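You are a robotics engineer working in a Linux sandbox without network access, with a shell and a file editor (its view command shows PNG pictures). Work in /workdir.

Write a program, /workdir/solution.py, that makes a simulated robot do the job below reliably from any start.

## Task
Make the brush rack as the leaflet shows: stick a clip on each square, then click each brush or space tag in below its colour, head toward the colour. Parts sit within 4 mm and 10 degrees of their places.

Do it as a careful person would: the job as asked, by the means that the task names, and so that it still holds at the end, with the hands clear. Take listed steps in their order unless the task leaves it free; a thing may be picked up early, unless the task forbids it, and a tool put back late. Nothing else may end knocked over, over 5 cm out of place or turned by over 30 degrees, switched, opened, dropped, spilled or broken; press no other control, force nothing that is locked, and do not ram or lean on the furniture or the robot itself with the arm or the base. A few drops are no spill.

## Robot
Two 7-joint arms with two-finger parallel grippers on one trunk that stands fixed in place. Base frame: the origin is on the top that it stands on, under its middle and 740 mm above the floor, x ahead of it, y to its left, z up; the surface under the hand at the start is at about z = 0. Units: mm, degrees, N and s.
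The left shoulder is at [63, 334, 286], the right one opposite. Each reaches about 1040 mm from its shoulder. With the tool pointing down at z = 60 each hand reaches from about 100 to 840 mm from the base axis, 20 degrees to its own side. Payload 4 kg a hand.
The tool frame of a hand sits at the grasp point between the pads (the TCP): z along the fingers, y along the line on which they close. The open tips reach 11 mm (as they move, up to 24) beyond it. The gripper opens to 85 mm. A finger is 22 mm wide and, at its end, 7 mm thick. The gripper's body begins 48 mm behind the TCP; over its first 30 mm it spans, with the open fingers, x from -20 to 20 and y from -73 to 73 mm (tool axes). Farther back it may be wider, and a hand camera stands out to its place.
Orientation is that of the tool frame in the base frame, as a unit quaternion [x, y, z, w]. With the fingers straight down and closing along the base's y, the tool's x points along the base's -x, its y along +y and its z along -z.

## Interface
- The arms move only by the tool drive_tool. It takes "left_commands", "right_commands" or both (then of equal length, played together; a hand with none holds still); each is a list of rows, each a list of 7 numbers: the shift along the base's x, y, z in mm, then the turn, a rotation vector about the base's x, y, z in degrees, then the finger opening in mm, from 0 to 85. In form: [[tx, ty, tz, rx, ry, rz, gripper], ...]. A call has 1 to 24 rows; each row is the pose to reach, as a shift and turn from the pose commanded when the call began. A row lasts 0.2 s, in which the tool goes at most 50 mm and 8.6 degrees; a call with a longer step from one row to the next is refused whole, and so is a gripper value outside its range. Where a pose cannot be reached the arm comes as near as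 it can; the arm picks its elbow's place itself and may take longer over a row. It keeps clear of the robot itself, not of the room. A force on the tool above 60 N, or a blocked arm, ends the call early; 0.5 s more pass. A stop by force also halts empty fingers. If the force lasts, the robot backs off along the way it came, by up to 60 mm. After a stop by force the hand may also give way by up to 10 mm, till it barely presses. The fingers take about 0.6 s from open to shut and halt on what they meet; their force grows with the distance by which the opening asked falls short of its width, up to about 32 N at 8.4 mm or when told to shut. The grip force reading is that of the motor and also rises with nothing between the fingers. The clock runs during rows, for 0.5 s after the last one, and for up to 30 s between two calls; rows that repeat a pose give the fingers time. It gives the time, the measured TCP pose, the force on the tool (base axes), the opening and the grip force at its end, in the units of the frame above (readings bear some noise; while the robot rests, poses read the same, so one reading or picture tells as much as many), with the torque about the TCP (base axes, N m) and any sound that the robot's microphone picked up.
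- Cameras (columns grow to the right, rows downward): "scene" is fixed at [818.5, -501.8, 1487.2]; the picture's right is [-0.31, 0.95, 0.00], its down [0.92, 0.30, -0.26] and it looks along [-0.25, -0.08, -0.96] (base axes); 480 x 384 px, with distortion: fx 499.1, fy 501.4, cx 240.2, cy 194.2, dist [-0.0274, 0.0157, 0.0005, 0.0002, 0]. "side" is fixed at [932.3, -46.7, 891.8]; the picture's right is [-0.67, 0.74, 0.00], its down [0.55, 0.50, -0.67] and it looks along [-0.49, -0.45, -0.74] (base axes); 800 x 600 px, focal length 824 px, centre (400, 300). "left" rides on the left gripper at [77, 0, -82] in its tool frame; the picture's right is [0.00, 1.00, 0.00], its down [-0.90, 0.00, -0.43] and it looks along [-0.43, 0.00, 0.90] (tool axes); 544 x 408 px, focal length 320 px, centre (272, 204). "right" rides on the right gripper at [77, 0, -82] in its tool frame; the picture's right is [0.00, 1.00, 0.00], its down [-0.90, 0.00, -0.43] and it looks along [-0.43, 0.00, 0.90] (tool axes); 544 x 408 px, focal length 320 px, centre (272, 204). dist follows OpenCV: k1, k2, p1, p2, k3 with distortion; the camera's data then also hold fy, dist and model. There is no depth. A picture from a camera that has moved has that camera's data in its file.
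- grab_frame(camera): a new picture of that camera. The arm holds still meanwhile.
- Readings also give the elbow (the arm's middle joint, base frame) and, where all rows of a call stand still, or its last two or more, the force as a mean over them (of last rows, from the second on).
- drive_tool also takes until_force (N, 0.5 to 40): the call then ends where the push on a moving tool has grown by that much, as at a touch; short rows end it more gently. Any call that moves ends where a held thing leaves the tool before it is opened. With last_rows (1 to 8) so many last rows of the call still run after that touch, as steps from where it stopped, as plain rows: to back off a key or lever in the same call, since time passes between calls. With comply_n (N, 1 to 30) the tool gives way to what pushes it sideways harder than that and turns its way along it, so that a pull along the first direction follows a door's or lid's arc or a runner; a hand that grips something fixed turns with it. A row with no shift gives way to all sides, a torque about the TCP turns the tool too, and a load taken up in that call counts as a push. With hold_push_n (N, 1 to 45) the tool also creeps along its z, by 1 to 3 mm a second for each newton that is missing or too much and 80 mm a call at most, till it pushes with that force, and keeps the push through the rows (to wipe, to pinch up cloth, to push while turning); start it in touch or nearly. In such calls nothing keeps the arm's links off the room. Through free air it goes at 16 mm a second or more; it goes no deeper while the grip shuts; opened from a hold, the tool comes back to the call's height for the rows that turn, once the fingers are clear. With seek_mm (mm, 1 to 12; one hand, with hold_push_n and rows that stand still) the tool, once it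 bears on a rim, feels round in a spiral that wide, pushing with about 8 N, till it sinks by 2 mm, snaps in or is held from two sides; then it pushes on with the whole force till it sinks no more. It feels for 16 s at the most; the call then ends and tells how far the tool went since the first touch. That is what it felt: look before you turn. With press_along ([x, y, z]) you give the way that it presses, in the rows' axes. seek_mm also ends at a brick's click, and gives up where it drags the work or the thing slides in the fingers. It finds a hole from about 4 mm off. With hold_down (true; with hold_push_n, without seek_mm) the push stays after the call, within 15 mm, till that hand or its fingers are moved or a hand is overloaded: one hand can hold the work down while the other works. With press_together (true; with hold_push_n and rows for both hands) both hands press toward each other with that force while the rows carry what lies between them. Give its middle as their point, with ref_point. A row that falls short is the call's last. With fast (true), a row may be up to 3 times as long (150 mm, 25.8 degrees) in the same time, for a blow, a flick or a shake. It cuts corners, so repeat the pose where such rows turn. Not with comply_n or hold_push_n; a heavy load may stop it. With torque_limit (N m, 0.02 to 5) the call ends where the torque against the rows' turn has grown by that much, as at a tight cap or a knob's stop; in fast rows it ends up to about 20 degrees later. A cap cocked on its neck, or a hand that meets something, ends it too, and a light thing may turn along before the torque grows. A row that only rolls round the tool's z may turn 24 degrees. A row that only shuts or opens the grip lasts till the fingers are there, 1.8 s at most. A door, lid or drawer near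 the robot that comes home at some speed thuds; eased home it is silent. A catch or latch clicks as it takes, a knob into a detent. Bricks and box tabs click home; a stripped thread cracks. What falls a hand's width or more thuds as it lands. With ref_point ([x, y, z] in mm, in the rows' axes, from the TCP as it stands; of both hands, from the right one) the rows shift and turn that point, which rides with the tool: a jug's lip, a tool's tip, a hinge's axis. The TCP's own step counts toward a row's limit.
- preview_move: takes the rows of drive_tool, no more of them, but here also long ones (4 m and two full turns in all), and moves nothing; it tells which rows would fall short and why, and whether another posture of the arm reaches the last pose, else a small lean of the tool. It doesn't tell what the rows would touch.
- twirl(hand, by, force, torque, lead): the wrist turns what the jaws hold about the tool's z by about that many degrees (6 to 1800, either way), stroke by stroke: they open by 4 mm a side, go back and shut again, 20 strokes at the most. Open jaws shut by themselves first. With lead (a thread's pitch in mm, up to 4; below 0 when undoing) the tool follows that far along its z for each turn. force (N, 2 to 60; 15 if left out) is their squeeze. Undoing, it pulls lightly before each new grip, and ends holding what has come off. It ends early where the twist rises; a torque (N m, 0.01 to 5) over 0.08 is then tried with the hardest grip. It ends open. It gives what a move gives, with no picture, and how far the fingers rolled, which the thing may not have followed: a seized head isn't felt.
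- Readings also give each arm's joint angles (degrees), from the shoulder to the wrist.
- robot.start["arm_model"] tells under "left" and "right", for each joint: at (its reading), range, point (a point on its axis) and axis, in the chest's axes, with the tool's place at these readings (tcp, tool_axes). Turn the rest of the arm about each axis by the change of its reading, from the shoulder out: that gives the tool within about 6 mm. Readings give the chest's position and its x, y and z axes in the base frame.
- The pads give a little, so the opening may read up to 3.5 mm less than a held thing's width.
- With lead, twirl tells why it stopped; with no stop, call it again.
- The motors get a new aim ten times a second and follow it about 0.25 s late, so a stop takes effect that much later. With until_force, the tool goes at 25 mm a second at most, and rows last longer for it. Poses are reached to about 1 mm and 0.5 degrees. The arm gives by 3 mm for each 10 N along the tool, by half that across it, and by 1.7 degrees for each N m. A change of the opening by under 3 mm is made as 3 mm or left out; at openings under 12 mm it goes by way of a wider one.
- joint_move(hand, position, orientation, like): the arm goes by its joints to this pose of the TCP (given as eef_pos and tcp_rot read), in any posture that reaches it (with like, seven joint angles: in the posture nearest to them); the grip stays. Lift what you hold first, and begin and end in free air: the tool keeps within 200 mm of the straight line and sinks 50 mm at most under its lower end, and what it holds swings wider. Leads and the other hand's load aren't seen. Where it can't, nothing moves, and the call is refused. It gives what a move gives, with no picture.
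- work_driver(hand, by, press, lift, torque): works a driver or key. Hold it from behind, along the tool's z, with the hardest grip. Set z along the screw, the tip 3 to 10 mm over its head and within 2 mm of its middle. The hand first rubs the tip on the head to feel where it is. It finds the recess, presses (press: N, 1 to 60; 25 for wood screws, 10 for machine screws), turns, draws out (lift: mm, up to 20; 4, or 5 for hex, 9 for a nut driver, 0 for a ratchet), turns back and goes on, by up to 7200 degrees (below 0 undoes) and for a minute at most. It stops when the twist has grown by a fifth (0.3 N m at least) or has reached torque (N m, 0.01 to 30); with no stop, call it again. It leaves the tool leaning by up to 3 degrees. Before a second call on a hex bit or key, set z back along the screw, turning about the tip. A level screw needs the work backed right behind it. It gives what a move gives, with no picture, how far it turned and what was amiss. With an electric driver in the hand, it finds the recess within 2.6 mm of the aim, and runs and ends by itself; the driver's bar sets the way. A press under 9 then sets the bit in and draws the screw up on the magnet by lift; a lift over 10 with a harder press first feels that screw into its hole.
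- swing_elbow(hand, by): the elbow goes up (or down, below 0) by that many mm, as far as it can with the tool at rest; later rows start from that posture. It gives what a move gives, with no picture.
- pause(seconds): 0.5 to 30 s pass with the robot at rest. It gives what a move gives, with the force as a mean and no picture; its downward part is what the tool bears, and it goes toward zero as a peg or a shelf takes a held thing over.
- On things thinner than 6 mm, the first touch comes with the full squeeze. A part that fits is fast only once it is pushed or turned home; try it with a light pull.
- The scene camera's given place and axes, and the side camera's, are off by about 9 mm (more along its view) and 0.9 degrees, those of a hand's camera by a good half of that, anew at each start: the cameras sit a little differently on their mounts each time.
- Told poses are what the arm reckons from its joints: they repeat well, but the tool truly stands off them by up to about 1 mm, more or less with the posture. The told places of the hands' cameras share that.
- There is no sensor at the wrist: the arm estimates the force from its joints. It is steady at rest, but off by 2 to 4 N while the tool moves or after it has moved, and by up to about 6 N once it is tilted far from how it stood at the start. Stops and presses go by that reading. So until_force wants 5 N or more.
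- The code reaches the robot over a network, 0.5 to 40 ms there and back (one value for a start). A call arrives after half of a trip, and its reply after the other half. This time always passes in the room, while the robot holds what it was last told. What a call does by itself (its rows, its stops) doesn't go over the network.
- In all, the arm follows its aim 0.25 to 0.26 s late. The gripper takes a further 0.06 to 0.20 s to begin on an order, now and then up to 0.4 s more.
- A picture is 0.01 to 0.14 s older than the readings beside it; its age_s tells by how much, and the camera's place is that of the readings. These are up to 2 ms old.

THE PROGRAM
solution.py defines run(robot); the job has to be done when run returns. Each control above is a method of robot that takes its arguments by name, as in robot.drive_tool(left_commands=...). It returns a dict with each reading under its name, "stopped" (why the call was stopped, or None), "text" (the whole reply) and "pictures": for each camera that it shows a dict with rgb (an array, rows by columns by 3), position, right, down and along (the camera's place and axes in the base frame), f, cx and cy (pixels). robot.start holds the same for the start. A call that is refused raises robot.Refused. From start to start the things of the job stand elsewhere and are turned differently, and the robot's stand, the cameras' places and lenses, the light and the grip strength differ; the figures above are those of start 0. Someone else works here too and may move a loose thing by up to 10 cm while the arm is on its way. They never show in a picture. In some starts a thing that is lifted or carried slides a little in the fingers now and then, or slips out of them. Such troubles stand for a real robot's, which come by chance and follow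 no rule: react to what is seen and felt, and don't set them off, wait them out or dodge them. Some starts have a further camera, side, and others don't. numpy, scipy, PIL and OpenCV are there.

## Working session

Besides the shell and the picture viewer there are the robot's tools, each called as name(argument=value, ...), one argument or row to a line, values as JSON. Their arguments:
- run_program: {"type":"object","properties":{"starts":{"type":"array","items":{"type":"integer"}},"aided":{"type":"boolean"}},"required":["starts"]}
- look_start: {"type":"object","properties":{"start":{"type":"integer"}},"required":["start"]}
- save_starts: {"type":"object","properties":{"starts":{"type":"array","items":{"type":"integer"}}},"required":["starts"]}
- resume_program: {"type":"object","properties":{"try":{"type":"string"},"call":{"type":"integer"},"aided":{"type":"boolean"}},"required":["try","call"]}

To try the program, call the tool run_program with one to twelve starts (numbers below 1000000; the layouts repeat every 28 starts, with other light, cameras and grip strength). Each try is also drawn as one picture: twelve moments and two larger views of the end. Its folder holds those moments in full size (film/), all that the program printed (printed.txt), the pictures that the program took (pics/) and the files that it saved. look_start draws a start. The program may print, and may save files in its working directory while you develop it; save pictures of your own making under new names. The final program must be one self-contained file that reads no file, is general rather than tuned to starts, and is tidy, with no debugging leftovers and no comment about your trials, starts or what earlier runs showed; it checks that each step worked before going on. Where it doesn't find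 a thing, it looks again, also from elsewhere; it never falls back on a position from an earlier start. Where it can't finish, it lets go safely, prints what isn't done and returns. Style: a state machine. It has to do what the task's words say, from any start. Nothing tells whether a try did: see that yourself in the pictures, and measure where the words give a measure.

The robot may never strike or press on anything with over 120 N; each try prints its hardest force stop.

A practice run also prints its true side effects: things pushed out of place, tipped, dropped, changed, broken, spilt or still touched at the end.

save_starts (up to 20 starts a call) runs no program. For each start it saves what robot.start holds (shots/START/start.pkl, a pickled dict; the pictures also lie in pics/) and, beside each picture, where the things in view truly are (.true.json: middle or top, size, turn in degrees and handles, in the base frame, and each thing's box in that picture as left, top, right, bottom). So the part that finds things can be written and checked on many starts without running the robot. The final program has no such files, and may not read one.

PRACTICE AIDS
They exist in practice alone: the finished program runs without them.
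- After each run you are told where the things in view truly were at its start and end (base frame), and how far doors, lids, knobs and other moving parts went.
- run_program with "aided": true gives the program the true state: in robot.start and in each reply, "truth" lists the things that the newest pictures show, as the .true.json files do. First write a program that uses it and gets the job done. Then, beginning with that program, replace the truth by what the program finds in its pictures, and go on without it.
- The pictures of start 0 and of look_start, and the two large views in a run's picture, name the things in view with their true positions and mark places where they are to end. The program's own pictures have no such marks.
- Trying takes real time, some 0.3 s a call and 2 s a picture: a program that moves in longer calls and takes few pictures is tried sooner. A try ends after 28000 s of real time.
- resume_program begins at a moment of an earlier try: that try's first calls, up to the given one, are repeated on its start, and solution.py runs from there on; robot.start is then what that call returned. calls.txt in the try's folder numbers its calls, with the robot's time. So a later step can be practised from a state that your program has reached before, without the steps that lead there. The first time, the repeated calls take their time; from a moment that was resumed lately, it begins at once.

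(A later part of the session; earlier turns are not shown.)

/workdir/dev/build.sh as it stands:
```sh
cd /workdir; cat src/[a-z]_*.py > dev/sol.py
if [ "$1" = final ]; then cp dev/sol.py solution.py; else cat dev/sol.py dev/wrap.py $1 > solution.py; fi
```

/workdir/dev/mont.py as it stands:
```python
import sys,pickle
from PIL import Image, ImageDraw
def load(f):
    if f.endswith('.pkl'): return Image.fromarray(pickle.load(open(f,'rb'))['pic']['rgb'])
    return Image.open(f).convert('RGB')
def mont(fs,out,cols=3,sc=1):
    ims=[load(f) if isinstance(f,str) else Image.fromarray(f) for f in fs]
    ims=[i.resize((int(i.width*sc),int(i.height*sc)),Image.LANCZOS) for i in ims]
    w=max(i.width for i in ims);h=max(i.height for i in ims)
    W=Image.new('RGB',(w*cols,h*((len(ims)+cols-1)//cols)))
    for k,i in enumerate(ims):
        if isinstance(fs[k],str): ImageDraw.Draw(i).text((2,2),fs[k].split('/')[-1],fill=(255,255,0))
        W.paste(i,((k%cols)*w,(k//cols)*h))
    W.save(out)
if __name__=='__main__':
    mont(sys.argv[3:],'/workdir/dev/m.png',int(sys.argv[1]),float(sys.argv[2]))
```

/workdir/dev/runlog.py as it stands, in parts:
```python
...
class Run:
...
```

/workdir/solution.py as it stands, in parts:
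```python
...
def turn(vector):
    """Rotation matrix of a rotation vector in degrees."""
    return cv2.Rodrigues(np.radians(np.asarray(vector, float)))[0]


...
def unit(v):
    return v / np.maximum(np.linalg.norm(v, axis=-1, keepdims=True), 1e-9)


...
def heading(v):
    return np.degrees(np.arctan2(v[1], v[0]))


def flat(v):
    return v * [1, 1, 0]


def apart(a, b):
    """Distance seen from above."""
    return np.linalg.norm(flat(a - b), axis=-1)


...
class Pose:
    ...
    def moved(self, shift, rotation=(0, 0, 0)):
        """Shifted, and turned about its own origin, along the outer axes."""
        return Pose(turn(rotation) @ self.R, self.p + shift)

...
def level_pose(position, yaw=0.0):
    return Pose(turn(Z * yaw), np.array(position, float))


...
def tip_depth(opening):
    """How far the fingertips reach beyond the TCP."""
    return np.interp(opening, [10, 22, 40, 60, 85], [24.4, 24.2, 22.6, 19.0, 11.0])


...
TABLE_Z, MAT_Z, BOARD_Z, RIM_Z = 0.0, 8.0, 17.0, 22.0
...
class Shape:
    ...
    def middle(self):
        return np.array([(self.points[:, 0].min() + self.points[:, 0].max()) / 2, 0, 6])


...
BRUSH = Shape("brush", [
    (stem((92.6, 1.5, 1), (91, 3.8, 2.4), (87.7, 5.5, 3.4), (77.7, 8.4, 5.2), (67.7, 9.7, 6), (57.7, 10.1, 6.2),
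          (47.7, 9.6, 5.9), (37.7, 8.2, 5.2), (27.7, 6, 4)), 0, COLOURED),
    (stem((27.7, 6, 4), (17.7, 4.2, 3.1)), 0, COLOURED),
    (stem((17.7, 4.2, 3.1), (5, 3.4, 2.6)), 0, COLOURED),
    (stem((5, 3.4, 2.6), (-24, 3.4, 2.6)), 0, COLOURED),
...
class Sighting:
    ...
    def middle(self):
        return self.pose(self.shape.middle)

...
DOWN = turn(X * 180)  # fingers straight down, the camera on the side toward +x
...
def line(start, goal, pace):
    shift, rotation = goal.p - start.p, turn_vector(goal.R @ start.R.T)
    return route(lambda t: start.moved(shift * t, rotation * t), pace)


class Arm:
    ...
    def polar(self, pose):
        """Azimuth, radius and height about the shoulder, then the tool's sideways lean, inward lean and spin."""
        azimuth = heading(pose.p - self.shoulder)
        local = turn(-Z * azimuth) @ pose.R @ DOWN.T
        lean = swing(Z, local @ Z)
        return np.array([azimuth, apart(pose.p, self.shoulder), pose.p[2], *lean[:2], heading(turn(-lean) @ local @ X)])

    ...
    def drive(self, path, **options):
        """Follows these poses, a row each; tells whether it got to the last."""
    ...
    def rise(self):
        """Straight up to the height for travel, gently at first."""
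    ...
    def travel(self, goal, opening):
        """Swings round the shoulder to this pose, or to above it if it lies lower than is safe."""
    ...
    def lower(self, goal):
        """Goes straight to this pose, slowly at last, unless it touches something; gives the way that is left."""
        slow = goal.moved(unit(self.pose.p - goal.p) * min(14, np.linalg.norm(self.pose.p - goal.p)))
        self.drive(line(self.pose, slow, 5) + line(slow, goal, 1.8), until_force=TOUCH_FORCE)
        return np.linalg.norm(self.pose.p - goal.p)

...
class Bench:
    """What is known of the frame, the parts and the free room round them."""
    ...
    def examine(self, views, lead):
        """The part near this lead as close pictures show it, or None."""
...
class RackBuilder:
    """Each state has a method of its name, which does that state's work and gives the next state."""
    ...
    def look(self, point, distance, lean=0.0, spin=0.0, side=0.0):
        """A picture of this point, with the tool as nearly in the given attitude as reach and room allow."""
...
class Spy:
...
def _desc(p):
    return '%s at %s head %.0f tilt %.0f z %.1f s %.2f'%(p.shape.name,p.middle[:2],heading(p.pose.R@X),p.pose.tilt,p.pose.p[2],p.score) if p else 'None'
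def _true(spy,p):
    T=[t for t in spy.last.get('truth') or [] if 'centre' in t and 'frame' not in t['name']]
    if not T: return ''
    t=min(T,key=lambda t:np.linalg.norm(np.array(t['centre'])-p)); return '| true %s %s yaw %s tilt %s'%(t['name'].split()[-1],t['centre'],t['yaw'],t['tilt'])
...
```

View /workdir/dev/m.png

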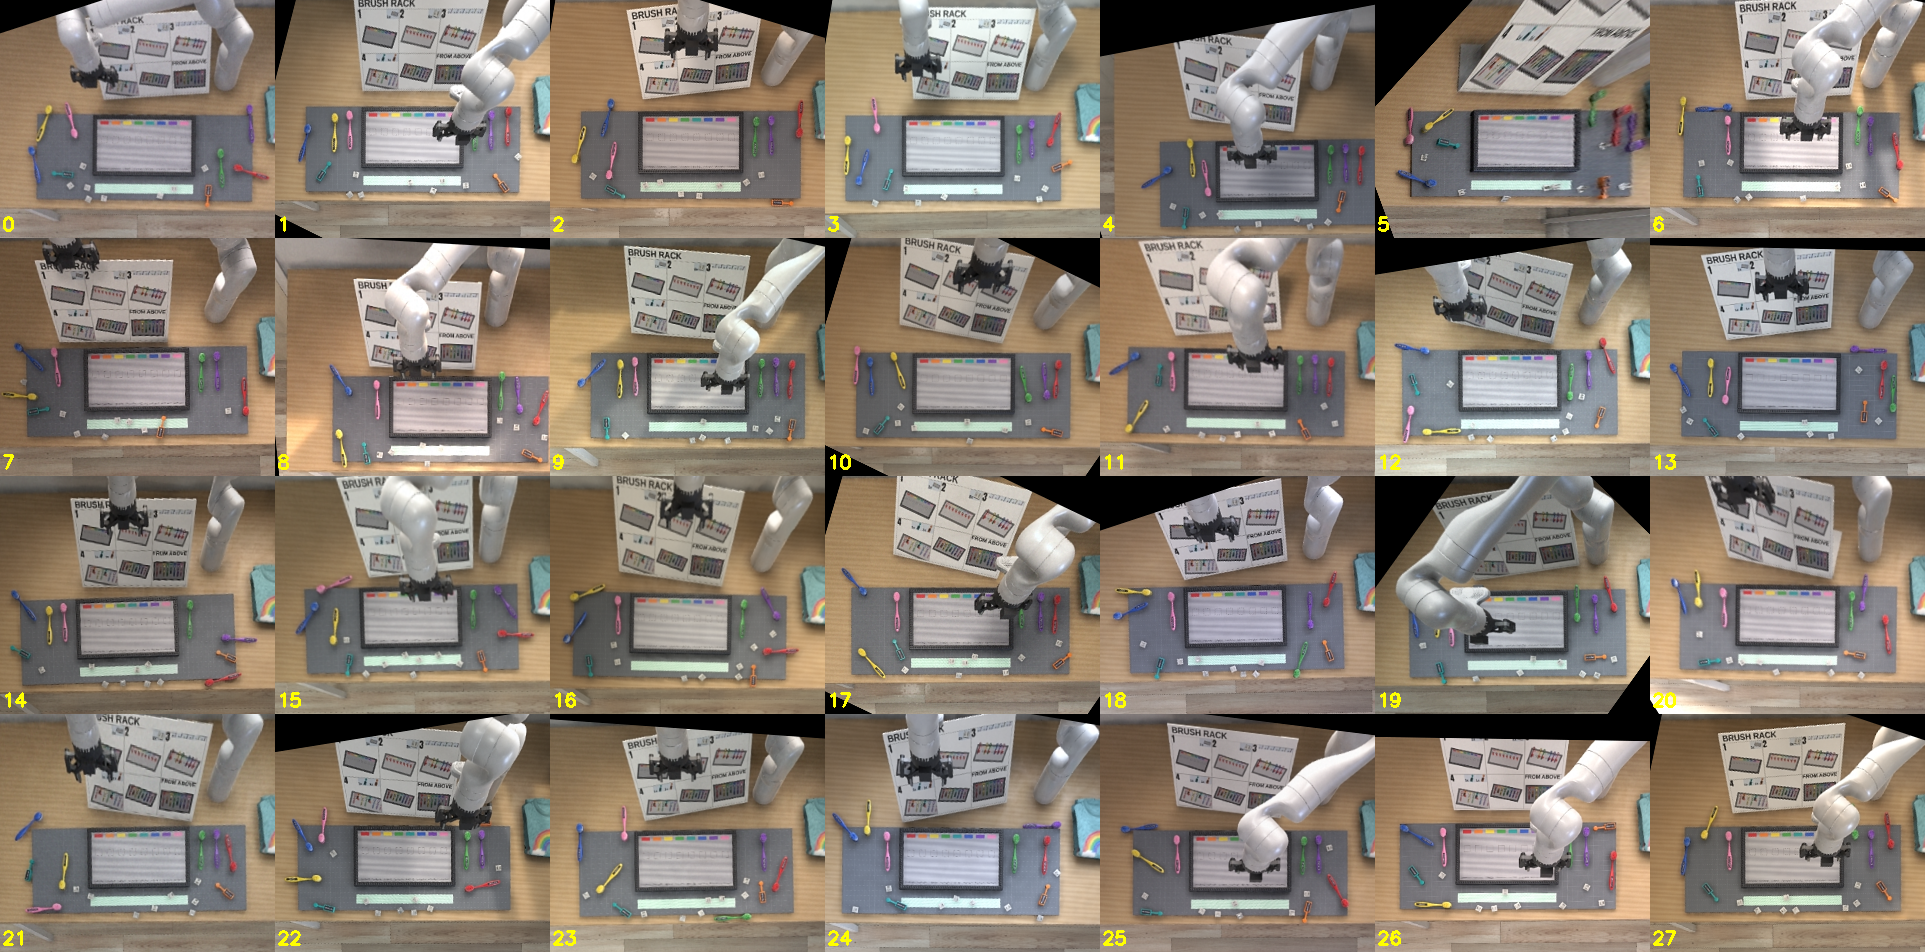

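```bash
cd /workdir; grep -n "(4, None)" -A2 runs/029_start21/printed.txt | cut -c1-250 | grep -v "^--" | head -30; grep -h "verify \[" runs/029_start21/printed.txt | head -16 | tr '\n' ' ' | tr -s ' '; echo; awk '/#241 SLID/,/^#356/' runs/029_start24/printed.txt | cut -c1-250 | head -70
```

```text
37:#139 t189 INSPECT (4, None)
38-     lead clip at [ 548.  -438.2] head 65 tilt 0 z 8.0 s 0.53 -> clip at [ 549.8 -437.4] head 73 tilt 25 z 6.1 s 0.48 | true clip [550.0, -437.0, 12.0] yaw -20.0 tilt 23
39:#143 t196 GRASP (4, None)
40-     hold 0 rough [-11.9 502.7  35.3  -7.8  20.9  -6.7] askew [-0.6 -1.6] w 10.0 pred [ 549.8 -437.5   70.6] 26 | true clip [550.0, -437.0, 71.0] yaw -20.0 tilt 23
41:#148 t208 SET_ASIDE (4, None)
42-     #150 ["stopped in row 16 (right hand): the force on the tool changed by as much as was asked; the commanded pose now lies on the row's line, as far along as the tool got"] F [0.6, -0.6, 0.7] w 10.0 [480.4, -405.3, 37.2]
43:#152 t216 INSPECT (4, None)
44-     lead clip at [ 488.  -409.7] head 60 tilt 0 z 8.8 s 1.00 -> clip at [ 487.9 -410. ] head 61 tilt 0 z 8.0 s 0.47 | true clip [488.0, -410.0, 15.0] yaw -29.0 tilt 0
45:#156 t221 GRASP (4, None)
46-     hold 0 direct [-10.6 435.3  37.    0.   -0.  -18.7] askew [ 0. -0.] w 10.0 pred [ 488.  -410.    64.8] 0 | true clip [487.0, -411.0, 66.0] yaw -30.0 tilt 0
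47:#161 t231 PLACE (4, None)
48:#166 t239 FASTEN (4, None)
49-     #168 verify [-0.3 -1.1  0. ] head -1.1 tilt 0.0 s 0.50
50-     #180 verify [-0.2 -1.9  0. ] head 0.0 tilt 0.0 s 0.52
 #45 verify [-0.3 -0.5 0. ] head 0.5 tilt 0.0 s 0.46 #57 verify [-0.3 -0.7 0. ] head -0.1 tilt 0.0 s 0.45 #73 verify [ 0.3 -0.3 0. ] head -0.2 tilt 0.0 s 0.48 #85 verify [ 0.3 -0.3 0. ] head -0.2 tilt 0.0 s 0.46 #101 verify [ 0.2 -0.1 0. ] head 0.4 tilt 0.0 s 0.47 #112 verify [ 0.2 -0.3 0. ] head 0.1 tilt 0.0 s 0.47 #128 verify [-0.5 -0.3 0. ] head -0.5 tilt 0.0 s 0.44 #139 verify [-0.5 -0.1 0. ] head 0.3 tilt 0.0 s 0.44 #168 verify [-0.3 -1.1 0. ] head -1.1 tilt 0.0 s 0.50 #180 verify [-0.2 -1.9 0. ] head 0.0 tilt 0.0 s 0.52 #196 verify [-0.1 -0.9 0. ] head 0.1 tilt 0.0 s 0.49 #207 verify [-0.1 -0.7 0. ] head 0.5 tilt 0.0 s 0.49 #223 verify [-0.2 -0.3 0. ] head 0.0 tilt 0.0 s 0.44 #233 verify [-0.2 -0.3 0. ] head 0.0 tilt 0.0 s 0.47 #275 verify [-0.1 -1. 0. ] head 0.2 tilt 0.0 s 0.50 #286 verify [-0. -2.1 0. ] head 0.2 tilt 0.0 s 0.51 
     #241 SLID [44.   2.1 42.1] tilt 0 -> 0 w 0.0
     #241 ['stopped in row 6 (right hand): the held thing left the tool; the commanded pose is now the measured one'] F [0.0, 0.7, -0.2] w 0.0 [311.5, -589.2, 88.6]
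place, the clip of square 7: the part slipped out of the fingers
#241 t362 RECOVER (6, None)
#243 t365 INSPECT (6, None)
     lead clip at [ 442. -615.] head 6 tilt 0 z 8.0 s 0.34 -> clip at [ 445.9 -619.8] head 104 tilt 22 z 21.5 s 0.22 | true clip [500.0, -614.0, 15.0] yaw 50.0 tilt 0
#247 t370 GRASP (6, None)
     hold 0 rough [-36.3 476.5  48.6 -12.8 -15.4  50.4] askew [-0.   2.1] w 21.8 pred [ 442.3 -605.6   67.2] 20 | true clip [500.0, -614.0, 15.0] yaw 50.0 tilt 0
grasp, the clip of square 7: the part isn't where it was
#249 t377 RECOVER (6, None)
#251 t380 INSPECT (6, None)
     lead clip at [ 364.6 -624.9] head -6 tilt 0 z 8.0 s 0.34 -> clip at [ 367.7 -624.5] head 173 tilt 0 z 17.0 s 0.43 | true clip [368.0, -625.0, 24.0] yaw -97.0 tilt 0
#255 t384 GRASP (6, None)
     hold 0 direct [-43.7 426.1  46.    0.    0.  -53. ] askew [-0.  0.] w 10.0 pred [ 367.8 -624.4   64.8] 0 | true clip [368.0, -625.0, 66.0] yaw -97.0 tilt 0
#260 t394 PLACE (6, None)
#265 t401 FASTEN (6, None)
     #267 verify [0.  0.5 0. ] head 0.5 tilt 0.0 s 0.51
     #278 verify [0.1 0.  0. ] head 0.2 tilt 0.0 s 0.50
#278 t412 INSPECT (7, None)
     lead clip at [ 315.1 -137.3] head 82 tilt 0 z 8.0 s 0.29 -> None | true brush [315.0, -331.0, 20.0] yaw 87.0 tilt 0
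#282 t419 INSPECT (7, None)
     lead clip at [ 485.2 -885.4] head 93 tilt 0 z 8.0 s 0.28 -> clip at [ 492.9 -883.7] head 92 tilt 9 z 5.1 s 0.22 | true tag [506.0, -914.0, 14.0] yaw 157.0 tilt 0
#289 t432 GRASP (7, None)
     hold 0 rough [-51.8 698.7  38.4 -17.9   1.   52.6] askew [-1.  -3.7] w 22.9 pred [ 506.4 -874.3   61.5] 12 | true tag [506.0, -914.0, 14.0] yaw 157.0 tilt 0
grasp, the clip of square 8: the part isn't where it was
#291 t438 RECOVER (7, None)
#293 t442 INSPECT (7, None)
     lead clip at [ 236.6 -883. ] head 7 tilt 0 z 8.0 s 0.28 -> clip at [ 240.1 -889. ] head 5 tilt 12 z 16.3 s 0.23 | true clip [309.0, -858.0, 24.0] yaw -90.0 tilt 0
#297 t446 GRASP (7, None)
     hold 0 rough [-71.9 588.5  47.5  -7.1  -8.6 -12.6] askew [-0.3  1.9] w 0.0 pred [ 240.2 -889.    22.1] 11 | true clip [309.0, -858.0, 24.0] yaw -90.0 tilt 0
grasp, the clip of square 8: the fingers didn't close on the part as they should
#301 t457 RECOVER (7, None)
#304 t461 INSPECT (7, None)
     lead clip at [ 239.9 -882.7] head 1 tilt 0 z 8.0 s 0.27 -> clip at [ 240.2 -888.8] head 5 tilt 13 z 16.1 s 0.23 | true clip [309.0, -858.0, 24.0] yaw -90.0 tilt 0
#308 t467 GRASP (7, None)
     hold 1 rough [-72.2 584.6  46.2 -15.7  -1.9  78.4] askew [1.5 5.4] w 25.5 pred [ 250.7 -883.7   63.3] 9 | true clip [309.0, -858.0, 24.0] yaw -90.0 tilt 0
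grasp, the clip of square 8: the part isn't where it was
#310 t474 RECOVER (7, None)
#312 t477 INSPECT (7, None)
     lead clip at [ 218.2 -757.5] head 91 tilt 0 z 8.0 s 0.26 -> clip at [ 226.3 -761.3] head 89 tilt 21 z 19.0 s 0.23 | true clip [308.0, -768.0, 24.0] yaw -89.0 tilt 0
#316 t482 GRASP (7, None)
     hold 0 rough [-68.8 462.8  48.6 -18.6   7.4  68.2] askew [-0.7 -2. ] w 22.9 pred [ 240.3 -761.7   62.6] 21 | true clip [308.0, -768.0, 24.0] yaw -89.0 tilt 0
grasp, the clip of square 8: the part isn't where it was
#318 t487 RECOVER (7, None)
#320 t491 INSPECT (7, None)
     lead clip at [ 221.8 -608.3] head 92 tilt 0 z 8.0 s 0.36 -> clip at [ 217.9 -615.2] head 89 tilt 9 z 17.6 s 0.24 | true clip [308.0, -633.0, 24.0] yaw -90.0 tilt 0
#324 t496 GRASP (7, None)
     hold 0 rough [-61.  326.5  47.6   0.    0.   60.3] askew [-0.  -2.4] w 22.6 pred [ 218.  -615.3   60. ] 8 | true clip [308.0, -633.0, 24.0] yaw -90.0 tilt 0
grasp, the clip of square 8: the part isn't where it was
#326 t501 RECOVER (7, None)
#328 t504 INSPECT (7, None)
     lead clip at [ 499.5 -614.8] head 142 tilt 0 z 8.0 s 0.38 -> clip at [ 499.2 -613.8] head 138 tilt 0 z 8.0 s 0.30 | true clip [500.0, -614.0, 15.0] yaw 50.0 tilt 0
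#332 t511 GRASP (7, None)
     hold 0 direct [-32.9 523.   37.    0.    0.   81.1] askew [-0. -0.] w 10.0 pred [ 498.9 -614.2   64.8] 0 | true clip [499.0, -614.0, 66.0] yaw 49.0 tilt 0
#337 t521 PLACE (7, None)
     #340 ["stopped in row 14 (right hand): the force on the tool changed by as much as was asked; the commanded pose now lies on the row's line, as far along as the tool got"] F [0.8, -1.0, 0.8] w 10.0 [308.4, -543.3, 45.3]
#342 t531 FASTEN (7, None)
     #344 verify [-0.3 -0.5  0. ] head 0.4 tilt 0.0 s 0.51
     #354 verify [-0.2 -0.5  0. ] head 0.6 tilt 0.0 s 0.50
#354 t542 INSPECT (0, 0)
     lead brush at [ 314.6 -330.9] head -3 tilt 0 z 8.0 s 0.90 -> brush at [ 284.9 -402.8] head 17 tilt 92 z 19.2 s 0.84 | true brush [283.0, -398.0, 18.0] yaw -150.0 tilt 90
#358 t548 INSPECT (0, 0)
     lead brush at [ 284.9 -402.8] head 17 tilt 92 z 19.2 s 0.84 -> brush at [ 284.7 -403.2] head 17 tilt 94 z 19.5 s 0.88 | true brush [283.0, -398.0, 18.0] yaw -150.0 tilt 90
#362 t553 GRASP (0, 0)
     hold 2 rough [-14.4 261.5  35.9  -0.    0.   31.6] askew [-0.   3.7] w 10.4 pred [ 284.  -403.5   71. ] 90 | true brush [282.0, -398.0, 71.0] yaw -151.0 tilt 90
#367 t567 SET_ASIDE (0, 0)
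#371 t575 INSPECT (0, 0)
     lead brush at [ 442.  -400.1] head -0 tilt 35 z 38.2 s 1.00 -> brush at [ 448.2 -373.5] head -6 tilt 173 z 27.4 s 0.93 | true brush [448.0, -373.0, 14.0] yaw -96.0 tilt 173
#375 t580 GRASP (0, 0)
     hold 0 rough [ -6.4 425.5  37.1   0.   35.   -0.1] askew [0.5 0.8] w 18.9 pred [ 448.  -373.4   72.1] 173 | true brush [447.0, -374.0, 66.0] yaw -96.0 tilt 173
```

```bash
cd /workdir; awk '/^#375/,/^#760/' runs/029_start24/printed.txt | grep -v "verify \[\|heard\|PLACE\|FASTEN\|INSPECT\|RECOVER" | sed 's/lead \(.*\) -> /-> /; s/the force on the tool changed by.*got/force/' | cut -c1-200 | head -75
```

```text
#375 t580 GRASP (0, 0)
     hold 0 rough [ -6.4 425.5  37.1   0.   35.   -0.1] askew [0.5 0.8] w 18.9 pred [ 448.  -373.4   72.1] 173 | true brush [447.0, -374.0, 66.0] yaw -96.0 tilt 173
#380 t593 SET_ASIDE (0, 0)
     -> None | true tag [466.0, -331.0, 14.0] yaw 69.0 tilt 0
     -> brush at [ 445.6 -297.3] head 79 tilt 166 z 24.0 s 0.83 | true brush [446.0, -298.0, 11.0] yaw -11.0 tilt 170
#393 t615 GRASP (0, 0)
     hold 1 rough [ -4.7 376.8  38.3  45.8   1.4  77.8] askew [-0.3  0.3] w 23.3 pred [ 445.7 -297.1   74.6] 166 | true brush [446.0, -297.0, 72.0] yaw -14.0 tilt 165
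#398 t631 SET_ASIDE (0, 0)
     -> brush at [ 396.8 -397.9] head -70 tilt 166 z 27.7 s 0.82 | true brush [397.0, -397.0, 14.0] yaw -160.0 tilt 173
     -> brush at [ 396.6 -397.7] head -70 tilt 169 z 27.6 s 0.87 | true brush [397.0, -397.0, 14.0] yaw -160.0 tilt 173
#409 t650 GRASP (0, 0)
     hold 0 rough [-14.1 355.9  36.1 -39.3 -22.4 -53.2] askew [ 2.5 -2.5] w 18.9 pred [ 396.4 -397.6   72.2] 172 | true brush [396.0, -397.0, 66.0] yaw -161.0 tilt 173
#414 t667 SET_ASIDE (0, 0)
     #415 SLID [44.6 -5.  26.9] tilt 173 -> 90 w 5.9
     #416 ["stopped in row 2 (right hand): force"] F [-1.7, 1.4, -0.4] w 5.9 [440.2, -427.9, 109.2]
     -> brush at [ 491. -444.] head 142 tilt 75 z 17.6 s 0.85 | true brush [489.0, -449.0, 20.0] yaw -126.0 tilt 71
     -> brush at [ 491.6 -444.1] head 142 tilt 76 z 17.6 s 0.82 | true brush [489.0, -449.0, 20.0] yaw -126.0 tilt 71
#425 t685 GRASP (0, 0)
     hold 4 rough [-19.2 493.4  40.6  42.6 -14.5  71.3] askew [-0.5  0.5] w 34.8 pred [ 491.5 -444.2   71.8] 76 | true brush [488.0, -448.0, 72.0] yaw -126.0 tilt 71
#430 t700 SET_ASIDE (0, 0)
     -> brush at [ 463.  -458.7] head -44 tilt 0 z 8.0 s 0.84 | true brush [463.0, -458.0, 20.0] yaw 46.0 tilt 0
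#438 t718 GRASP (0, 0)
     hold 0 direct [-19.4 450.   33.5   0.   -0.  -24.8] askew [ 0. -0.] w 19.2 pred [ 463.  -458.7   66.6] 0 | true brush [463.0, -459.0, 73.0] yaw 46.0 tilt 0
     #446 SLID [ 0.3 -0.1 -1.1] tilt 0 -> 5 w 19.2
     -> brush at [  170.  -1027.7] head 180 tilt 5 z 6.1 s 0.86 | true brush [170.0, -1028.0, 16.0] yaw -90.0 tilt 5
#478 t769 GRASP (2, 2)
     hold 0 rough [-83.6 702.   28.8 -14.9   1.7  83.4] askew [0. 0.] w 19.2 pred [  169.6 -1027.7    70.8] 5 | true brush [169.0, -1027.0, 75.0] yaw -90.0 tilt 5
#483 t780 SET_ASIDE (2, 2)
     -> brush at [ 481.2 -440.2] head 105 tilt 0 z 8.0 s 0.78 | true brush [482.0, -441.0, 20.0] yaw -165.0 tilt 0
#491 t797 GRASP (2, 2)
     hold 0 direct [-11.2 421.6  33.5   0.    0.  -63.9] askew [0. 0.] w 19.2 pred [ 481.1 -439.9   66.7] 0 | true brush [481.0, -441.0, 73.0] yaw -164.0 tilt 0
     #497 SLID [-50.5  60.3  41.4] tilt 0 -> 90 w 0.0
     #497 ['stopped in row 13 (right hand): the held thing left the tool; the commanded pose is now the measured one'] F [1.3, -0.7, -1.8] w 0.0 [381.8, -735.2, 84.2]
place, the brush or tag of square 3: the part slipped out of the fingers
     -> brush at [ 394.5 -675.1] head 35 tilt 95 z 29.5 s 0.85 | true brush [391.0, -672.0, 30.0] yaw 22.0 tilt 90
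#503 t819 GRASP (2, 2)
     hold 2 rough [-42.4 485.5  48.1  -1.1  -4.9  76.9] askew [-0.  -0.3] w 10.4 pred [ 394.4 -675.2   74.1] 95 | true brush [390.0, -671.0, 75.0] yaw -22.0 tilt 92
#508 t833 SET_ASIDE (2, 2)
     #509 SLID [ 3.5 -0.3  1.3] tilt 92 -> 32 w 10.4
     -> brush at [ 452.1 -377.8] head -8 tilt 173 z 28.0 s 0.92 | true brush [451.0, -378.0, 14.0] yaw -98.0 tilt 173
#516 t846 GRASP (2, 2)
     hold 0 rough [ -7.1 429.9  37.5   0.8  35.   -1.3] askew [1.  1.5] w 31.4 pred [ 485.3 -382.6   68. ] 173 | true brush [451.0, -378.0, 14.0] yaw -98.0 tilt 173
grasp, the brush or tag of square 3: the part isn't where it was
     -> brush at [ 452.2 -377.5] head -8 tilt 173 z 28.2 s 0.92 | true brush [451.0, -378.0, 14.0] yaw -98.0 tilt 173
#524 t862 GRASP (2, 2)
     hold 0 rough [ -7.  423.1  38.5  -0.5 -25.   -1.1] askew [-0.2  0.3] w 18.5 pred [ 452.  -377.4   72.2] 173 | true brush [452.0, -378.0, 65.0] yaw -98.0 tilt 173
#529 t877 SET_ASIDE (2, 2)
     -> None | true brush [380.0, -380.0, 14.0] yaw -135.0 tilt 173
     -> brush at [ 381.2 -380.3] head -45 tilt 170 z 28.0 s 0.90 | true brush [380.0, -380.0, 14.0] yaw -135.0 tilt 173
#543 t899 GRASP (2, 2)
     hold 0 rough [-11.4 349.3  37.8 -17.5 -18.5 148.2] askew [-0.7 -1.5] w 18.9 pred [ 381.5 -380.6   71.9] 171 | true brush [381.0, -380.0, 66.0] yaw -135.0 tilt 173
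#548 t916 SET_ASIDE (2, 2)
     -> None | true tag [466.0, -331.0, 14.0] yaw 69.0 tilt 0
     -> brush at [ 494.7 -280.6] head -115 tilt 168 z 24.7 s 0.77 | true brush [495.0, -281.0, 15.0] yaw 155.0 tilt 177
#562 t939 GRASP (2, 2)
     hold 0 rough [  1.8 421.9  42.   43.7 -13.8  58.5] askew [ 0.8 -0.8] w 18.9 pred [ 495.1 -280.1   82.8] 169 | true brush [495.0, -281.0, 77.0] yaw 155.0 tilt 176
#567 t955 SET_ASIDE (2, 2)
     -> None | true brush [460.0, -338.0, 15.0] yaw 2.0 tilt 174
     -> brush at [ 459.5 -336.9] head 91 tilt 160 z 27.6 s 0.72 | true brush [460.0, -338.0, 15.0] yaw 2.0 tilt 174
#580 t976 GRASP (2, 2)
     hold 0 rough [  2.6 401.1  37.4  35.2   2.5 -94.7] askew [ 8.2 11.7] w 19.2 pred [ 458.9 -336.8   73.2] 173 | true brush [460.0, -338.0, 67.0] yaw 2.0 tilt 174
#585 t992 SET_ASIDE (2, 2)
     -> brush at [ 389.5 -427.8] head 177 tilt 0 z 8.0 s 0.88 | true brush [390.0, -428.0, 20.0] yaw -93.0 tilt 0
     -> brush at [ 389.3 -427.7] head 177 tilt 0 z 8.0 s 0.88 | true brush [390.0, -428.0, 20.0] yaw -93.0 tilt 0
#597 t1012 GRASP (2, 2)
     hold 1 rough [-14.6 398.9  36.    0.    0.   11.7] askew [0. 0.] w 22.9 pred [ 389.6 -427.7   66.7] 0 | true brush [391.0, -428.0, 73.0] yaw -93.0 tilt 1
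#602 t1024 SET_ASIDE (2, 2)
     -> brush at [ 401.4 -409.6] head -60 tilt 0 z 8.0 s 0.78 | true brush [402.0, -409.0, 20.0] yaw 30.0 tilt 0
#610 t1041 GRASP (2, 2)
     hold 0 direct [-16.5 371.6  33.5   0.    0.  -43.5] askew [ 0. -0.] w 19.2 pred [ 401.2 -409.3   66.7] 0 | true brush [401.0, -409.0, 73.0] yaw 29.0 tilt 0
     -> brush at [ 309.3 -450.8] head -2 tilt 0 z 8.0 s 0.88 | true brush [309.0, -451.0, 20.0] yaw 88.0 tilt 0
#646 t1088 GRASP (3, 3)
     hold 0 direct [-23.6 304.6  33.5   0.    0.   21.6] askew [ 0. -0.] w 19.2 pred [ 309.5 -450.8   66.7] 0 | true brush [310.0, -451.0, 72.0] yaw 88.0 tilt 0
     -> brush at [  208.  -1118.1] head -138 tilt 3 z 7.8 s 0.86 | true brush [209.0, -1118.0, 18.0] yaw -48.0 tilt 3
#684 t1136 GRASP (5, 5)
```

```bash
cd /workdir; awk '/^#6[45][0-9] /,/^#800/' runs/029_start13/printed.txt | head -48 | sed 's/lead \(.*\) -> /-> /; s/the force on the tool changed by.*got/force/' | cut -c1-200; cd dev; cat > t1.py <<'E'
from runlog import *
R=Run(29,13)
for k in range(722,765):
    if k in R.calls:
        c=R.calls[k]; T=[t for t in c[8] if 'frame' in t['name'] or abs(t['centre'][1]+630)<8]
        print(k,c[3],c[4],c[5],[(t['name'].split()[-1],t['centre'][2],t['tilt']) for t in T])
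E
python t1.py
```

```text
#642 t947 GRASP (4, 4)
     hold 1 rough [-57.3 776.5  35.8 -16.2 -11.7 -54.1] askew [-25.  -16.7] w 16.8 pred [ 492.2 -951.4   66.6] 1 | true tag [507.0, -961.0, 66.0] yaw 127.0 tilt 0
#647 t959 SET_ASIDE (4, 4)
#652 t972 INSPECT (4, 4)
     -> space tag at [ 473.8 -441.2] head -106 tilt 0 z 8.0 s 0.88 | true tag [474.0, -441.0, 14.0] yaw -16.0 tilt 0
#656 t978 GRASP (4, 4)
     #659 ["stopped in row 13 (right hand): force"] F [0.6, -2.2, 3.4] w 51.2 [467.6, -461.1, 42.4]
     hold 0 rough [-17.9 428.6  33.7   0.    0.   61.5] askew [30.  0.] w 51.2 pred [ 482.6 -446.7   22.7] 0 | true tag [474.0, -441.0, 14.0] yaw -16.0 tilt 0
grasp, the brush or tag of square 5: the fingers met something on their way down
#659 t986 RECOVER (4, 4)
#662 t990 INSPECT (4, 4)
     -> space tag at [ 474.2 -441.5] head -106 tilt 0 z 8.0 s 0.89 | true tag [474.0, -441.0, 14.0] yaw -16.0 tilt 0
#666 t994 GRASP (4, 4)
     #669 ["stopped in row 13 (right hand): force"] F [-1.4, -0.9, 4.1] w 51.2 [468.8, -461.8, 42.9]
     hold 0 rough [ -17.9  429.1   33.7    0.     0.  -118.2] askew [-30.  -0.] w 51.2 pred [ 483.8 -447.4   23.2] 0 | true tag [474.0, -441.0, 14.0] yaw -16.0 tilt 0
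grasp, the brush or tag of square 5: the fingers met something on their way down
#669 t1003 RECOVER (4, 4)
#672 t1009 INSPECT (4, 4)
     -> space tag at [ 474.2 -441.4] head -106 tilt 0 z 8.0 s 0.89 | true tag [474.0, -441.0, 14.0] yaw -16.0 tilt 0
#676 t1013 GRASP (4, 4)
     hold 1 rough [-10.5 430.9  33.7   0.    0.   84.4] askew [0. 0.] w 16.8 pred [ 474.2 -441.2   66. ] 0 | true tag [474.0, -440.0, 65.0] yaw -16.0 tilt 0
#681 t1024 SET_ASIDE (4, 4)
#685 t1032 INSPECT (4, 4)
     -> space tag at [ 442.5 -370.8] head -105 tilt 0 z 8.0 s 0.88 | true tag [443.0, -370.0, 14.0] yaw -15.0 tilt 0
#689 t1037 GRASP (4, 4)
     hold 0 direct [ -9.2 382.   33.7   0.    0.   84.1] askew [-0.  0.] w 22.1 pred [ 442.5 -370.9   66.1] 0 | true tag [442.0, -370.0, 66.0] yaw -15.0 tilt 0
#694 t1048 PLACE (4, 4)
#700 t1062 FASTEN (4, 4)
     #702 verify [ 0.6 -1.4  2.1] head 1.2 tilt 5.4 s 0.78
     #709 ['heard: snap'] F [-2.5, 1.0, 12.6] w 0.0 [326.4, -628.5, 52.1]
     #722 verify FAILED space tag at [ 324.8 -629.1] head 3 tilt 7 z 19.1 s 1.00
fasten, the brush or tag of square 5: the part moved under the press
#722 t1084 RECOVER (4, 4)
#724 t1087 INSPECT (4, 4)
     -> space tag at [ 323.9 -629.2] head -0 tilt 0 z 17.0 s 0.78 | true tag [324.0, -629.0, 23.0] yaw 90.0 tilt 0
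#728 t1093 GRASP (4, 4)
     hold 0 direct [-46.5 413.3  42.7   0.    0.   46. ] askew [ 0. -0.] w 22.1 pred [ 324.2 -629.2   66.1] 0 | true tag [324.0, -629.0, 66.0] yaw 89.0 tilt 0
#733 t1103 PLACE (4, 4)
#738 t1109 FASTEN (4, 4)
     #740 verify [-0.3 -1.1  2.1] head 1.4 tilt 5.1 s 0.77
fasten, the brush or tag of square 5: the part didn't click in
#761 t1130 RECOVER (4, 4)
#763 t1134 INSPECT (4, 4)
     -> space tag at [ 323.4 -628.8] head -1 tilt 0 z 17.0 s 0.79 | true tag [323.0, -629.0, 23.0] yaw 89.0 tilt 0
#767 t1138 GRASP (4, 4)
     hold 0 direct [-46.5 412.8  42.7   0.    0.   45.5] askew [ 0. -0.] w 22.1 pred [ 323.4 -628.8   66.1] 0 | true tag [323.0, -628.0, 66.0] yaw 90.0 tilt 0
#772 t1148 PLACE (4, 4)
#777 t1154 FASTEN (4, 4)
723 [308.2, -612.2, 238.7] [-0.8, -0.8, 0.4] 84.8 [('frame', 15.0, 0), ('clip', 24.0, 0), ('tag', 23.0, 0)]
725 [359.2, -614.3, 120.8] [-0.5, -1.6, 3.9] 84.8 [('frame', 15.0, 0), ('clip', 24.0, 0), ('tag', 23.0, 0)]
727 [305.9, -660.1, 121.1] [-0.9, -3.6, 1.0] 84.8 [('frame', 15.0, 0), ('clip', 24.0, 0), ('tag', 23.0, 0)]
729 [344.1, -630.1, 82.6] [0.7, -0.9, 2.9] 34.3 [('frame', 15.0, 0), ('clip', 24.0, 0), ('tag', 23.0, 0)]
731 [344.4, -629.6, 43.0] [-0.9, -2.3, 4.2] 34.3 [('frame', 15.0, 0), ('clip', 24.0, 0), ('tag', 23.0, 0)]
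732 [344.5, -629.6, 43.0] [-0.7, -2.4, 4.5] 22.1 [('frame', 15.0, 0), ('clip', 24.0, 0), ('tag', 23.0, 0)]
733 [344.2, -629.3, 86.1] [-0.2, -1.7, 0.7] 22.1 [('frame', 15.0, 0), ('clip', 67.0, 0), ('tag', 66.0, 0)]
734 [343.2, -629.2, 85.9] [-0.9, -1.6, 2.3] 22.1 [('frame', 15.0, 0), ('clip', 67.0, 0), ('tag', 66.0, 0)]
736 [343.6, -628.9, 45.0] [1.7, -2.5, 4.1] 22.1 [('frame', 15.0, 0), ('clip', 26.0, 0), ('tag', 25.0, 0)]
737 [343.5, -628.9, 44.9] [1.7, -2.6, 4.4] 31.7 [('frame', 15.0, 0), ('clip', 24.0, 0), ('tag', 23.0, 0)]
738 [343.8, -629.2, 83.2] [2.3, -4.3, 1.6] 31.7 [('frame', 15.0, 0), ('clip', 24.0, 0), ('tag', 23.0, 0)]
739 [317.6, -623.3, 96.7] [-1.2, -1.2, 1.7] 0.0 [('frame', 15.0, 0), ('clip', 24.0, 0), ('tag', 23.0, 0)]
741 [326.1, -629.2, 84.4] [-1.4, -1.5, 1.3] 0.0 [('frame', 15.0, 0), ('clip', 24.0, 0), ('tag', 23.0, 0)]
742 [325.2, -629.1, 55.8] [-0.5, -1.6, 3.6] 0.0 [('frame', 15.0, 0), ('clip', 24.0, 0), ('tag', 23.0, 0)]
743 [325.4, -629.0, 54.7] [0.0, -2.4, 3.8] 0.0 [('frame', 15.0, 0), ('clip', 24.0, 0), ('tag', 23.0, 0)]
744 [325.1, -628.9, 52.6] [-0.6, -1.5, 3.3] 0.0 [('frame', 15.0, 0), ('clip', 24.0, 0), ('tag', 23.0, 0)]
745 [325.2, -629.0, 52.1] [0.7, -1.8, 3.4] 0.0 [('frame', 15.0, 0), ('clip', 24.0, 0), ('tag', 23.0, 0)]
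746 [325.2, -629.0, 52.0] [-0.4, -1.0, 7.4] 0.0 [('frame', 15.0, 0), ('clip', 24.0, 0), ('tag', 23.0, 0)]
747 [325.2, -629.0, 52.0] [-0.9, -0.5, 10.0] 0.0 [('frame', 15.0, 0), ('clip', 24.0, 0), ('tag', 23.0, 0)]
748 [325.1, -629.0, 51.9] [-1.6, 0.8, 14.4] 0.0 [('frame', 15.0, 0), ('clip', 24.0, 0), ('tag', 23.0, 0)]
749 [325.2, -629.0, 51.9] [-2.3, 0.9, 16.7] 0.0 [('frame', 15.0, 0), ('clip', 24.0, 0), ('tag', 23.0, 0)]
750 [325.2, -629.0, 51.9] [-3.0, 1.7, 21.2] 0.0 [('frame', 15.0, 0), ('clip', 24.0, 0), ('tag', 23.0, 0)]
751 [325.2, -629.0, 51.8] [-3.2, 2.4, 23.6] 0.0 [('frame', 15.0, 0), ('clip', 24.0, 0), ('tag', 23.0, 0)]
752 [325.2, -629.0, 51.8] [-4.5, 3.3, 28.4] 0.0 [('frame', 15.0, 0), ('clip', 24.0, 0), ('tag', 23.0, 0)]
753 [325.2, -629.1, 51.8] [-4.7, 3.7, 30.5] 0.0 [('frame', 15.0, 0), ('clip', 24.0, 0), ('tag', 23.0, 0)]
754 [325.2, -629.1, 51.7] [-5.4, 4.1, 35.0] 0.0 [('frame', 15.0, 0), ('clip', 24.0, 0), ('tag', 22.0, 0)]
755 [325.2, -629.1, 51.7] [-5.9, 4.9, 37.4] 0.0 [('frame', 15.0, 0), ('clip', 24.0, 0), ('tag', 22.0, 0)]
756 [325.2, -629.1, 51.6] [-6.4, 5.3, 40.0] 0.0 [('frame', 15.0, 0), ('clip', 24.0, 0), ('tag', 22.0, 0)]
757 [325.2, -629.1, 51.6] [-7.1, 6.1, 44.2] 0.0 [('frame', 15.0, 0), ('clip', 24.0, 0), ('tag', 22.0, 0)]
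758 [325.2, -629.1, 51.6] [-7.4, 6.5, 46.5] 0.0 [('frame', 15.0, 0), ('clip', 24.0, 0), ('tag', 22.0, 0)]
759 [325.2, -629.2, 51.6] [-8.4, 7.5, 51.4] 0.0 [('frame', 15.0, 0), ('clip', 24.0, 0), ('tag', 22.0, 0)]
760 [325.2, -629.2, 51.6] [-9.1, 8.1, 53.6] 0.0 [('frame', 15.0, 0), ('clip', 24.0, 0), ('tag', 22.0, 0)]
761 [325.9, -629.1, 84.4] [0.3, -3.3, 1.4] 0.0 [('frame', 15.0, 0), ('clip', 24.0, 0), ('tag', 23.0, 0)]
762 [316.7, -617.7, 237.9] [-2.2, -0.1, 1.0] 84.8 [('frame', 15.0, 0), ('clip', 24.0, 0), ('tag', 23.0, 0)]
764 [357.2, -613.9, 110.8] [0.9, -1.0, 2.3] 84.8 [('frame', 15.0, 0), ('clip', 24.0, 0), ('tag', 23.0, 0)]
```

```bash
cd /workdir/dev; cat > prelude.py <<'E'
"""python prelude.py RUN START experiment.py -> solution.py with setup(robot) for resume_program"""
import sys,pickle,subprocess
from runlog import *
R=Run(int(sys.argv[1]),sys.argv[2]); s=pickle.load(open('/workdir/shots/%d/start.pkl'%(int(sys.argv[2])%28),'rb'))
L=lambda a:np.asarray(a).tolist()
txt='''
def setup(robot):
    global spy
    spy=Spy(robot); spy.start=dict(%r,**robot.start); spy.start.update(robot.pause(seconds=0.5))
    job=spy.job=RackBuilder(spy); arm=job.arm
    arm.optics.seat=Pose(np.array(%r),np.array(%r)); arm.optics.white=np.float32(%r)
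    job.bench=Bench(Pose(np.array(%r),np.array(%r)),np.float32(%r),arm.shoulder)
    if %r: arm.leaflet=Pose(*map(np.array,%r))
    return job,arm,job.bench
'''%({k:s[k] for k in ('arm_model','chest axes','chest position')},L(R.optics.seat.R),L(R.optics.seat.p),L(R.optics.white),L(R.frame.R),L(R.frame.p),L(R.colours),bool(R.log.get('leaflet')),[L(a) for a in R.log.get('leaflet') or []])
open('/tmp/exp.py','w').write(txt+open(sys.argv[3]).read()); subprocess.run('sh /workdir/dev/build.sh /tmp/exp.py',shell=True)
E
cat > e_roll.py <<'E'
def run(robot):
    job,arm,bench=setup(robot)
    lead=Sighting(BRUSH,level_pose((430,-373,8)),1,0)
    for i,(h,d) in enumerate([(19,22),(19,22),(19,22),(19,22),(19,28),(19,28),(19,28),(19,28),(15,26),(15,26),(15,26),(15,26)]):
        views=[job.look(lead.middle,205,side=s) for s in (-20,20)]
        lead=bench.examine(views,lead); p=lead.pose
        print('NOW',_desc(lead),_true(spy,lead.middle),'joints',arm.reply['right_joint angles'])
        if i<3:
            t=arm.reply['time_s']; r=spy.swing_elbow(hand='right',by=300); print(r['time_s']-t,r['right_joint angles'],r['right_eef_pos'],arm.pose.p)
        side=unit(np.cross(Z,p.R@X)); up=p.R@Z
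        # rolling toward `way` turns the top toward `way`
        way=side*np.sign(side[1]*(-350-lead.middle[1])) if p.tilt>160 or p.tilt<20 else -side*np.sign(side@up)*(1 if i%4==1 else -1)
        head=p((-38.7,0,12))
        Rt=min((turn(Z*(heading(way)+a))@DOWN for a in (90,-90)),key=lambda R:abs(arm.polar(Pose(R,head))[5]))
        tool=Pose(Rt,flat(head)-way*(12+7+6)+Z*(MAT_Z+h+tip_depth(0)))
        arm.travel(tool,0); arm.lower(tool); out=[]
        for k in range(1,int((6+d)/4)+1):
            arm.drive(line(arm.pose,tool.moved(way*4*k),2.1))
            t=min([t for t in spy.last['truth'] if 'brush' in t['name'][-6:]],key=lambda t:apart(np.array(t['centre']),lead.middle)); out.append((4*k-6,t['tilt']))
        print('PUSH',h,d,out); arm.rise()
    print(' '*3000)
E
python prelude.py 29 24 e_roll.py
```

```text
(no output)
```

resume_program(
  try="029_start24",
  call=372,
  aided=true,
)

```text
start 24: the program ran to its end; ended at 803 s after 180 calls; force stops 0; side effects: none; picture: runs/030_start24/film.png
truly, at the start (base frame, mm): beaded brush frame middle [332.0, -700.0, 15.0], turned 90.0 degrees; adhesive brush clip middle [447.0, -944.0, 15.0], turned 8.0 degrees; adhesive brush clip middle [530.0, -1076.0, 15.0], turned -101.0 degrees; adhesive brush clip middle [512.0, -736.0, 15.0], turned -63.0 degrees; adhesive brush clip middle [517.0, -475.0, 15.0], turned -57.0 degrees; adhesive brush clip middle [484.0, -679.0, 15.0], turned -110.0 degrees; adhesive brush clip middle [559.0, -347.0, 11.0], turned 75.0 degrees; adhesive brush clip middle [500.0, -614.0, 15.0], turned 50.0 degrees; adhesive brush clip middle [380.0, -282.0, 15.0], turned -136.0 degrees; ink brush middle [315.0, -331.0, 20.0], turned 87.0 degrees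; space tag middle [466.0, -332.0, 14.0], turned 69.0 degrees; ink brush middle [170.0, -1028.0, 16.0], turned -90.0 degrees; ink brush middle [310.0, -451.0, 20.0], turned 88.0 degrees; space tag middle [506.0, -914.0, 14.0], turned 157.0 degrees; ink brush middle [209.0, -1118.0, 18.0], turned -48.0 degrees; ink brush middle [194.0, -344.0, 12.0], turned 1.0 degrees
truly, at the end (base frame, mm): beaded brush frame middle [331.0, -700.0, 15.0], turned 90.0 degrees; adhesive brush clip middle [308.0, -768.0, 24.0], turned -89.0 degrees; adhesive brush clip middle [309.0, -858.0, 24.0], turned -90.0 degrees; adhesive brush clip middle [308.0, -633.0, 24.0], turned -90.0 degrees; adhesive brush clip middle [309.0, -723.0, 24.0], turned -90.0 degrees; adhesive brush clip middle [309.0, -587.0, 24.0], turned -90.0 degrees; adhesive brush clip middle [309.0, -679.0, 24.0], turned -90.0 degrees; adhesive brush clip middle [308.0, -543.0, 24.0], turned -89.0 degrees; adhesive brush clip middle [309.0, -814.0, 24.0], turned 90.0 degrees; ink brush middle [441.0, -400.0, 18.0], turned -44.0 degrees; space tag middle [466.0, -332.0, 14.0], turned 69.0 degrees; ink brush middle [170.0, -1028.0, 16.0], turned -90.0 degrees; ink brush middle [309.0, -451.0, 20.0], turned 88.0 degrees; space tag middle [506.0, -914.0, 14.0], turned 157.0 degrees; ink brush middle [209.0, -1118.0, 18.0], turned -48.0 degrees; ink brush middle [194.0, -344.0, 12.0], turned 1.0 degrees
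```

```bash
cd /workdir; cut -c1-260 runs/030*/printed.txt
```

```text
NOW brush at [ 448.3 -373.2] head -6 tilt 173 z 27.8 s 0.92 | true brush [448.0, -373.0, 14.0] yaw -96.0 tilt 173 joints [-57.2, 42.2, -48.5, 106.9, 14.8, 46.6, -0.8]
     #5 ['right hand out of reach, approached as far as the arm can: row 1'] F [-0.1, 1.8, -1.8] w 85.1 [454.9, -409.6, 111.2]
2.2000000000000455 [-41.6, 34.4, -22.8, 107.4, -8.9, 46.2, 21.9] [454.9, -409.6, 111.2] [ 455.1 -409.4  111.3]
PUSH 19 22 [(-2, 173), (2, 173), (6, 173), (10, 173), (14, 169), (18, 162), (22, 153)]
NOW brush at [ 447.4 -373.8] head -15 tilt 173 z 27.3 s 0.92 | true brush [447.0, -374.0, 14.0] yaw -105.0 tilt 173 joints [-37.4, 32.8, -17.0, 107.1, -13.2, 47.8, 25.9]
     #20 ['right hand out of reach, approached as far as the arm can: row 1'] F [-0.5, 1.7, -1.0] w 85.1 [455.0, -409.5, 116.9]
1.8999999999999773 [-24.4, 31.3, 1.8, 107.6, -25.4, 51.0, 37.7] [455.0, -409.5, 116.9] [ 455.3 -409.4  117. ]
PUSH 19 22 [(-2, 173), (2, 173), (6, 171), (10, 167), (14, 159), (18, 149), (22, 140)]
NOW brush at [ 450.2 -367.2] head -25 tilt 138 z 26.4 s 0.89 | true brush [448.0, -371.0, 16.0] yaw -109.0 tilt 133 joints [-21.9, 31.4, 5.5, 107.7, -27.5, 51.9, 40.0]
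     #35 ['right hand out of reach, approached as far as the arm can: row 1'] F [1.3, 2.2, -0.9] w 85.1 [453.9, -410.2, 115.8]
1.3999999999999773 [-21.9, 31.5, 5.6, 107.7, -27.5, 51.9, 39.9] [453.9, -410.2, 115.8] [ 454.4 -410.2  116.4]
PUSH 19 22 [(-2, 133), (2, 133), (6, 133), (10, 139), (14, 148), (18, 160), (22, 170)]
NOW brush at [ 448.6 -375.6] head -15 tilt 173 z 27.3 s 0.92 | true brush [448.0, -376.0, 14.0] yaw -105.0 tilt 173 joints [-17.3, 31.5, 11.0, 107.8, -31.1, 53.3, 43.1]
PUSH 19 22 [(-2, 173), (2, 173), (6, 134), (10, 133), (14, 133), (18, 133), (22, 122)]
NOW brush at [ 450.4 -370.9] head -29 tilt 138 z 26.3 s 0.88 | true brush [448.0, -374.0, 16.0] yaw -113.0 tilt 133 joints [-16.5, 31.7, 13.6, 107.8, -32.1, 53.8, 44.0]
PUSH 19 28 [(-2, 133), (2, 133), (6, 133), (10, 139), (14, 147), (18, 158), (22, 169), (26, 180)]
NOW brush at [ 448.  -381.5] head -21 tilt 173 z 27.5 s 0.92 | true brush [447.0, -381.0, 14.0] yaw -111.0 tilt 173 joints [-9.9, 32.6, 22.3, 107.9, -37.0, 56.7, 48.9]
PUSH 19 28 [(-2, 173), (2, 173), (6, 172), (10, 169), (14, 169), (18, 161), (22, 153), (26, 143)]
NOW brush at [ 452.  -373.5] head -33 tilt 139 z 26.3 s 0.87 | true brush [450.0, -377.0, 16.0] yaw -118.0 tilt 133 joints [-9.2, 32.9, 25.4, 108.0, -38.2, 57.3, 49.9]
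PUSH 19 28 [(-2, 133), (2, 133), (6, 133), (10, 137), (14, 146), (18, 155), (22, 166), (26, 174)]
NOW brush at [ 448.2 -384.3] head -25 tilt 173 z 27.2 s 0.92 | true brush [448.0, -384.0, 14.0] yaw -115.0 tilt 173 joints [-9.0, 33.0, 24.0, 107.6, -37.8, 57.2, 49.6]
PUSH 19 28 [(-2, 173), (2, 173), (6, 171), (10, 169), (14, 166), (18, 159), (22, 148), (26, 135)]
NOW brush at [ 453.5 -376.6] head -35 tilt 139 z 26.4 s 0.86 | true brush [451.0, -380.0, 16.0] yaw -119.0 tilt 133 joints [-9.7, 32.9, 25.4, 108.2, -38.4, 57.3, 50.4]
PUSH 15 26 [(-2, 133), (2, 133), (6, 143), (10, 149), (14, 158), (18, 167), (22, 177), (26, 176)]
NOW brush at [ 448.6 -387.7] head -28 tilt 172 z 27.3 s 0.92 | true brush [448.0, -387.0, 14.0] yaw -117.0 tilt 173 joints [-8.7, 33.2, 24.8, 107.2, -38.0, 57.5, 49.2]
PUSH 15 26 [(-2, 173), (2, 170), (6, 167), (10, 160), (14, 152), (18, 145), (22, 40), (26, 40)]
NOW brush at [ 465.6 -362.4] head -37 tilt 40 z 12.3 s 0.82 | true brush [463.0, -365.0, 21.0] yaw 52.0 tilt 40 joints [-10.2, 33.1, 25.5, 107.7, -38.5, 57.7, 50.1]
PUSH 15 26 [(-2, 40), (2, 41), (6, 90), (10, 90), (14, 90), (18, 90), (22, 90), (26, 90)]
NOW brush at [ 454.9 -377.6] head -34 tilt 92 z 19.7 s 0.85 | true brush [452.0, -383.0, 18.0] yaw -48.0 tilt 90 joints [-6.4, 34.5, 25.0, 105.4, -38.8, 58.4, 49.5]
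PUSH 15 26 [(-2, 90), (2, 90), (6, 90), (10, 90), (14, 90), (18, 90), (22, 90), (26, 90)]
                                                                                                                                                                                                                                                                    
```

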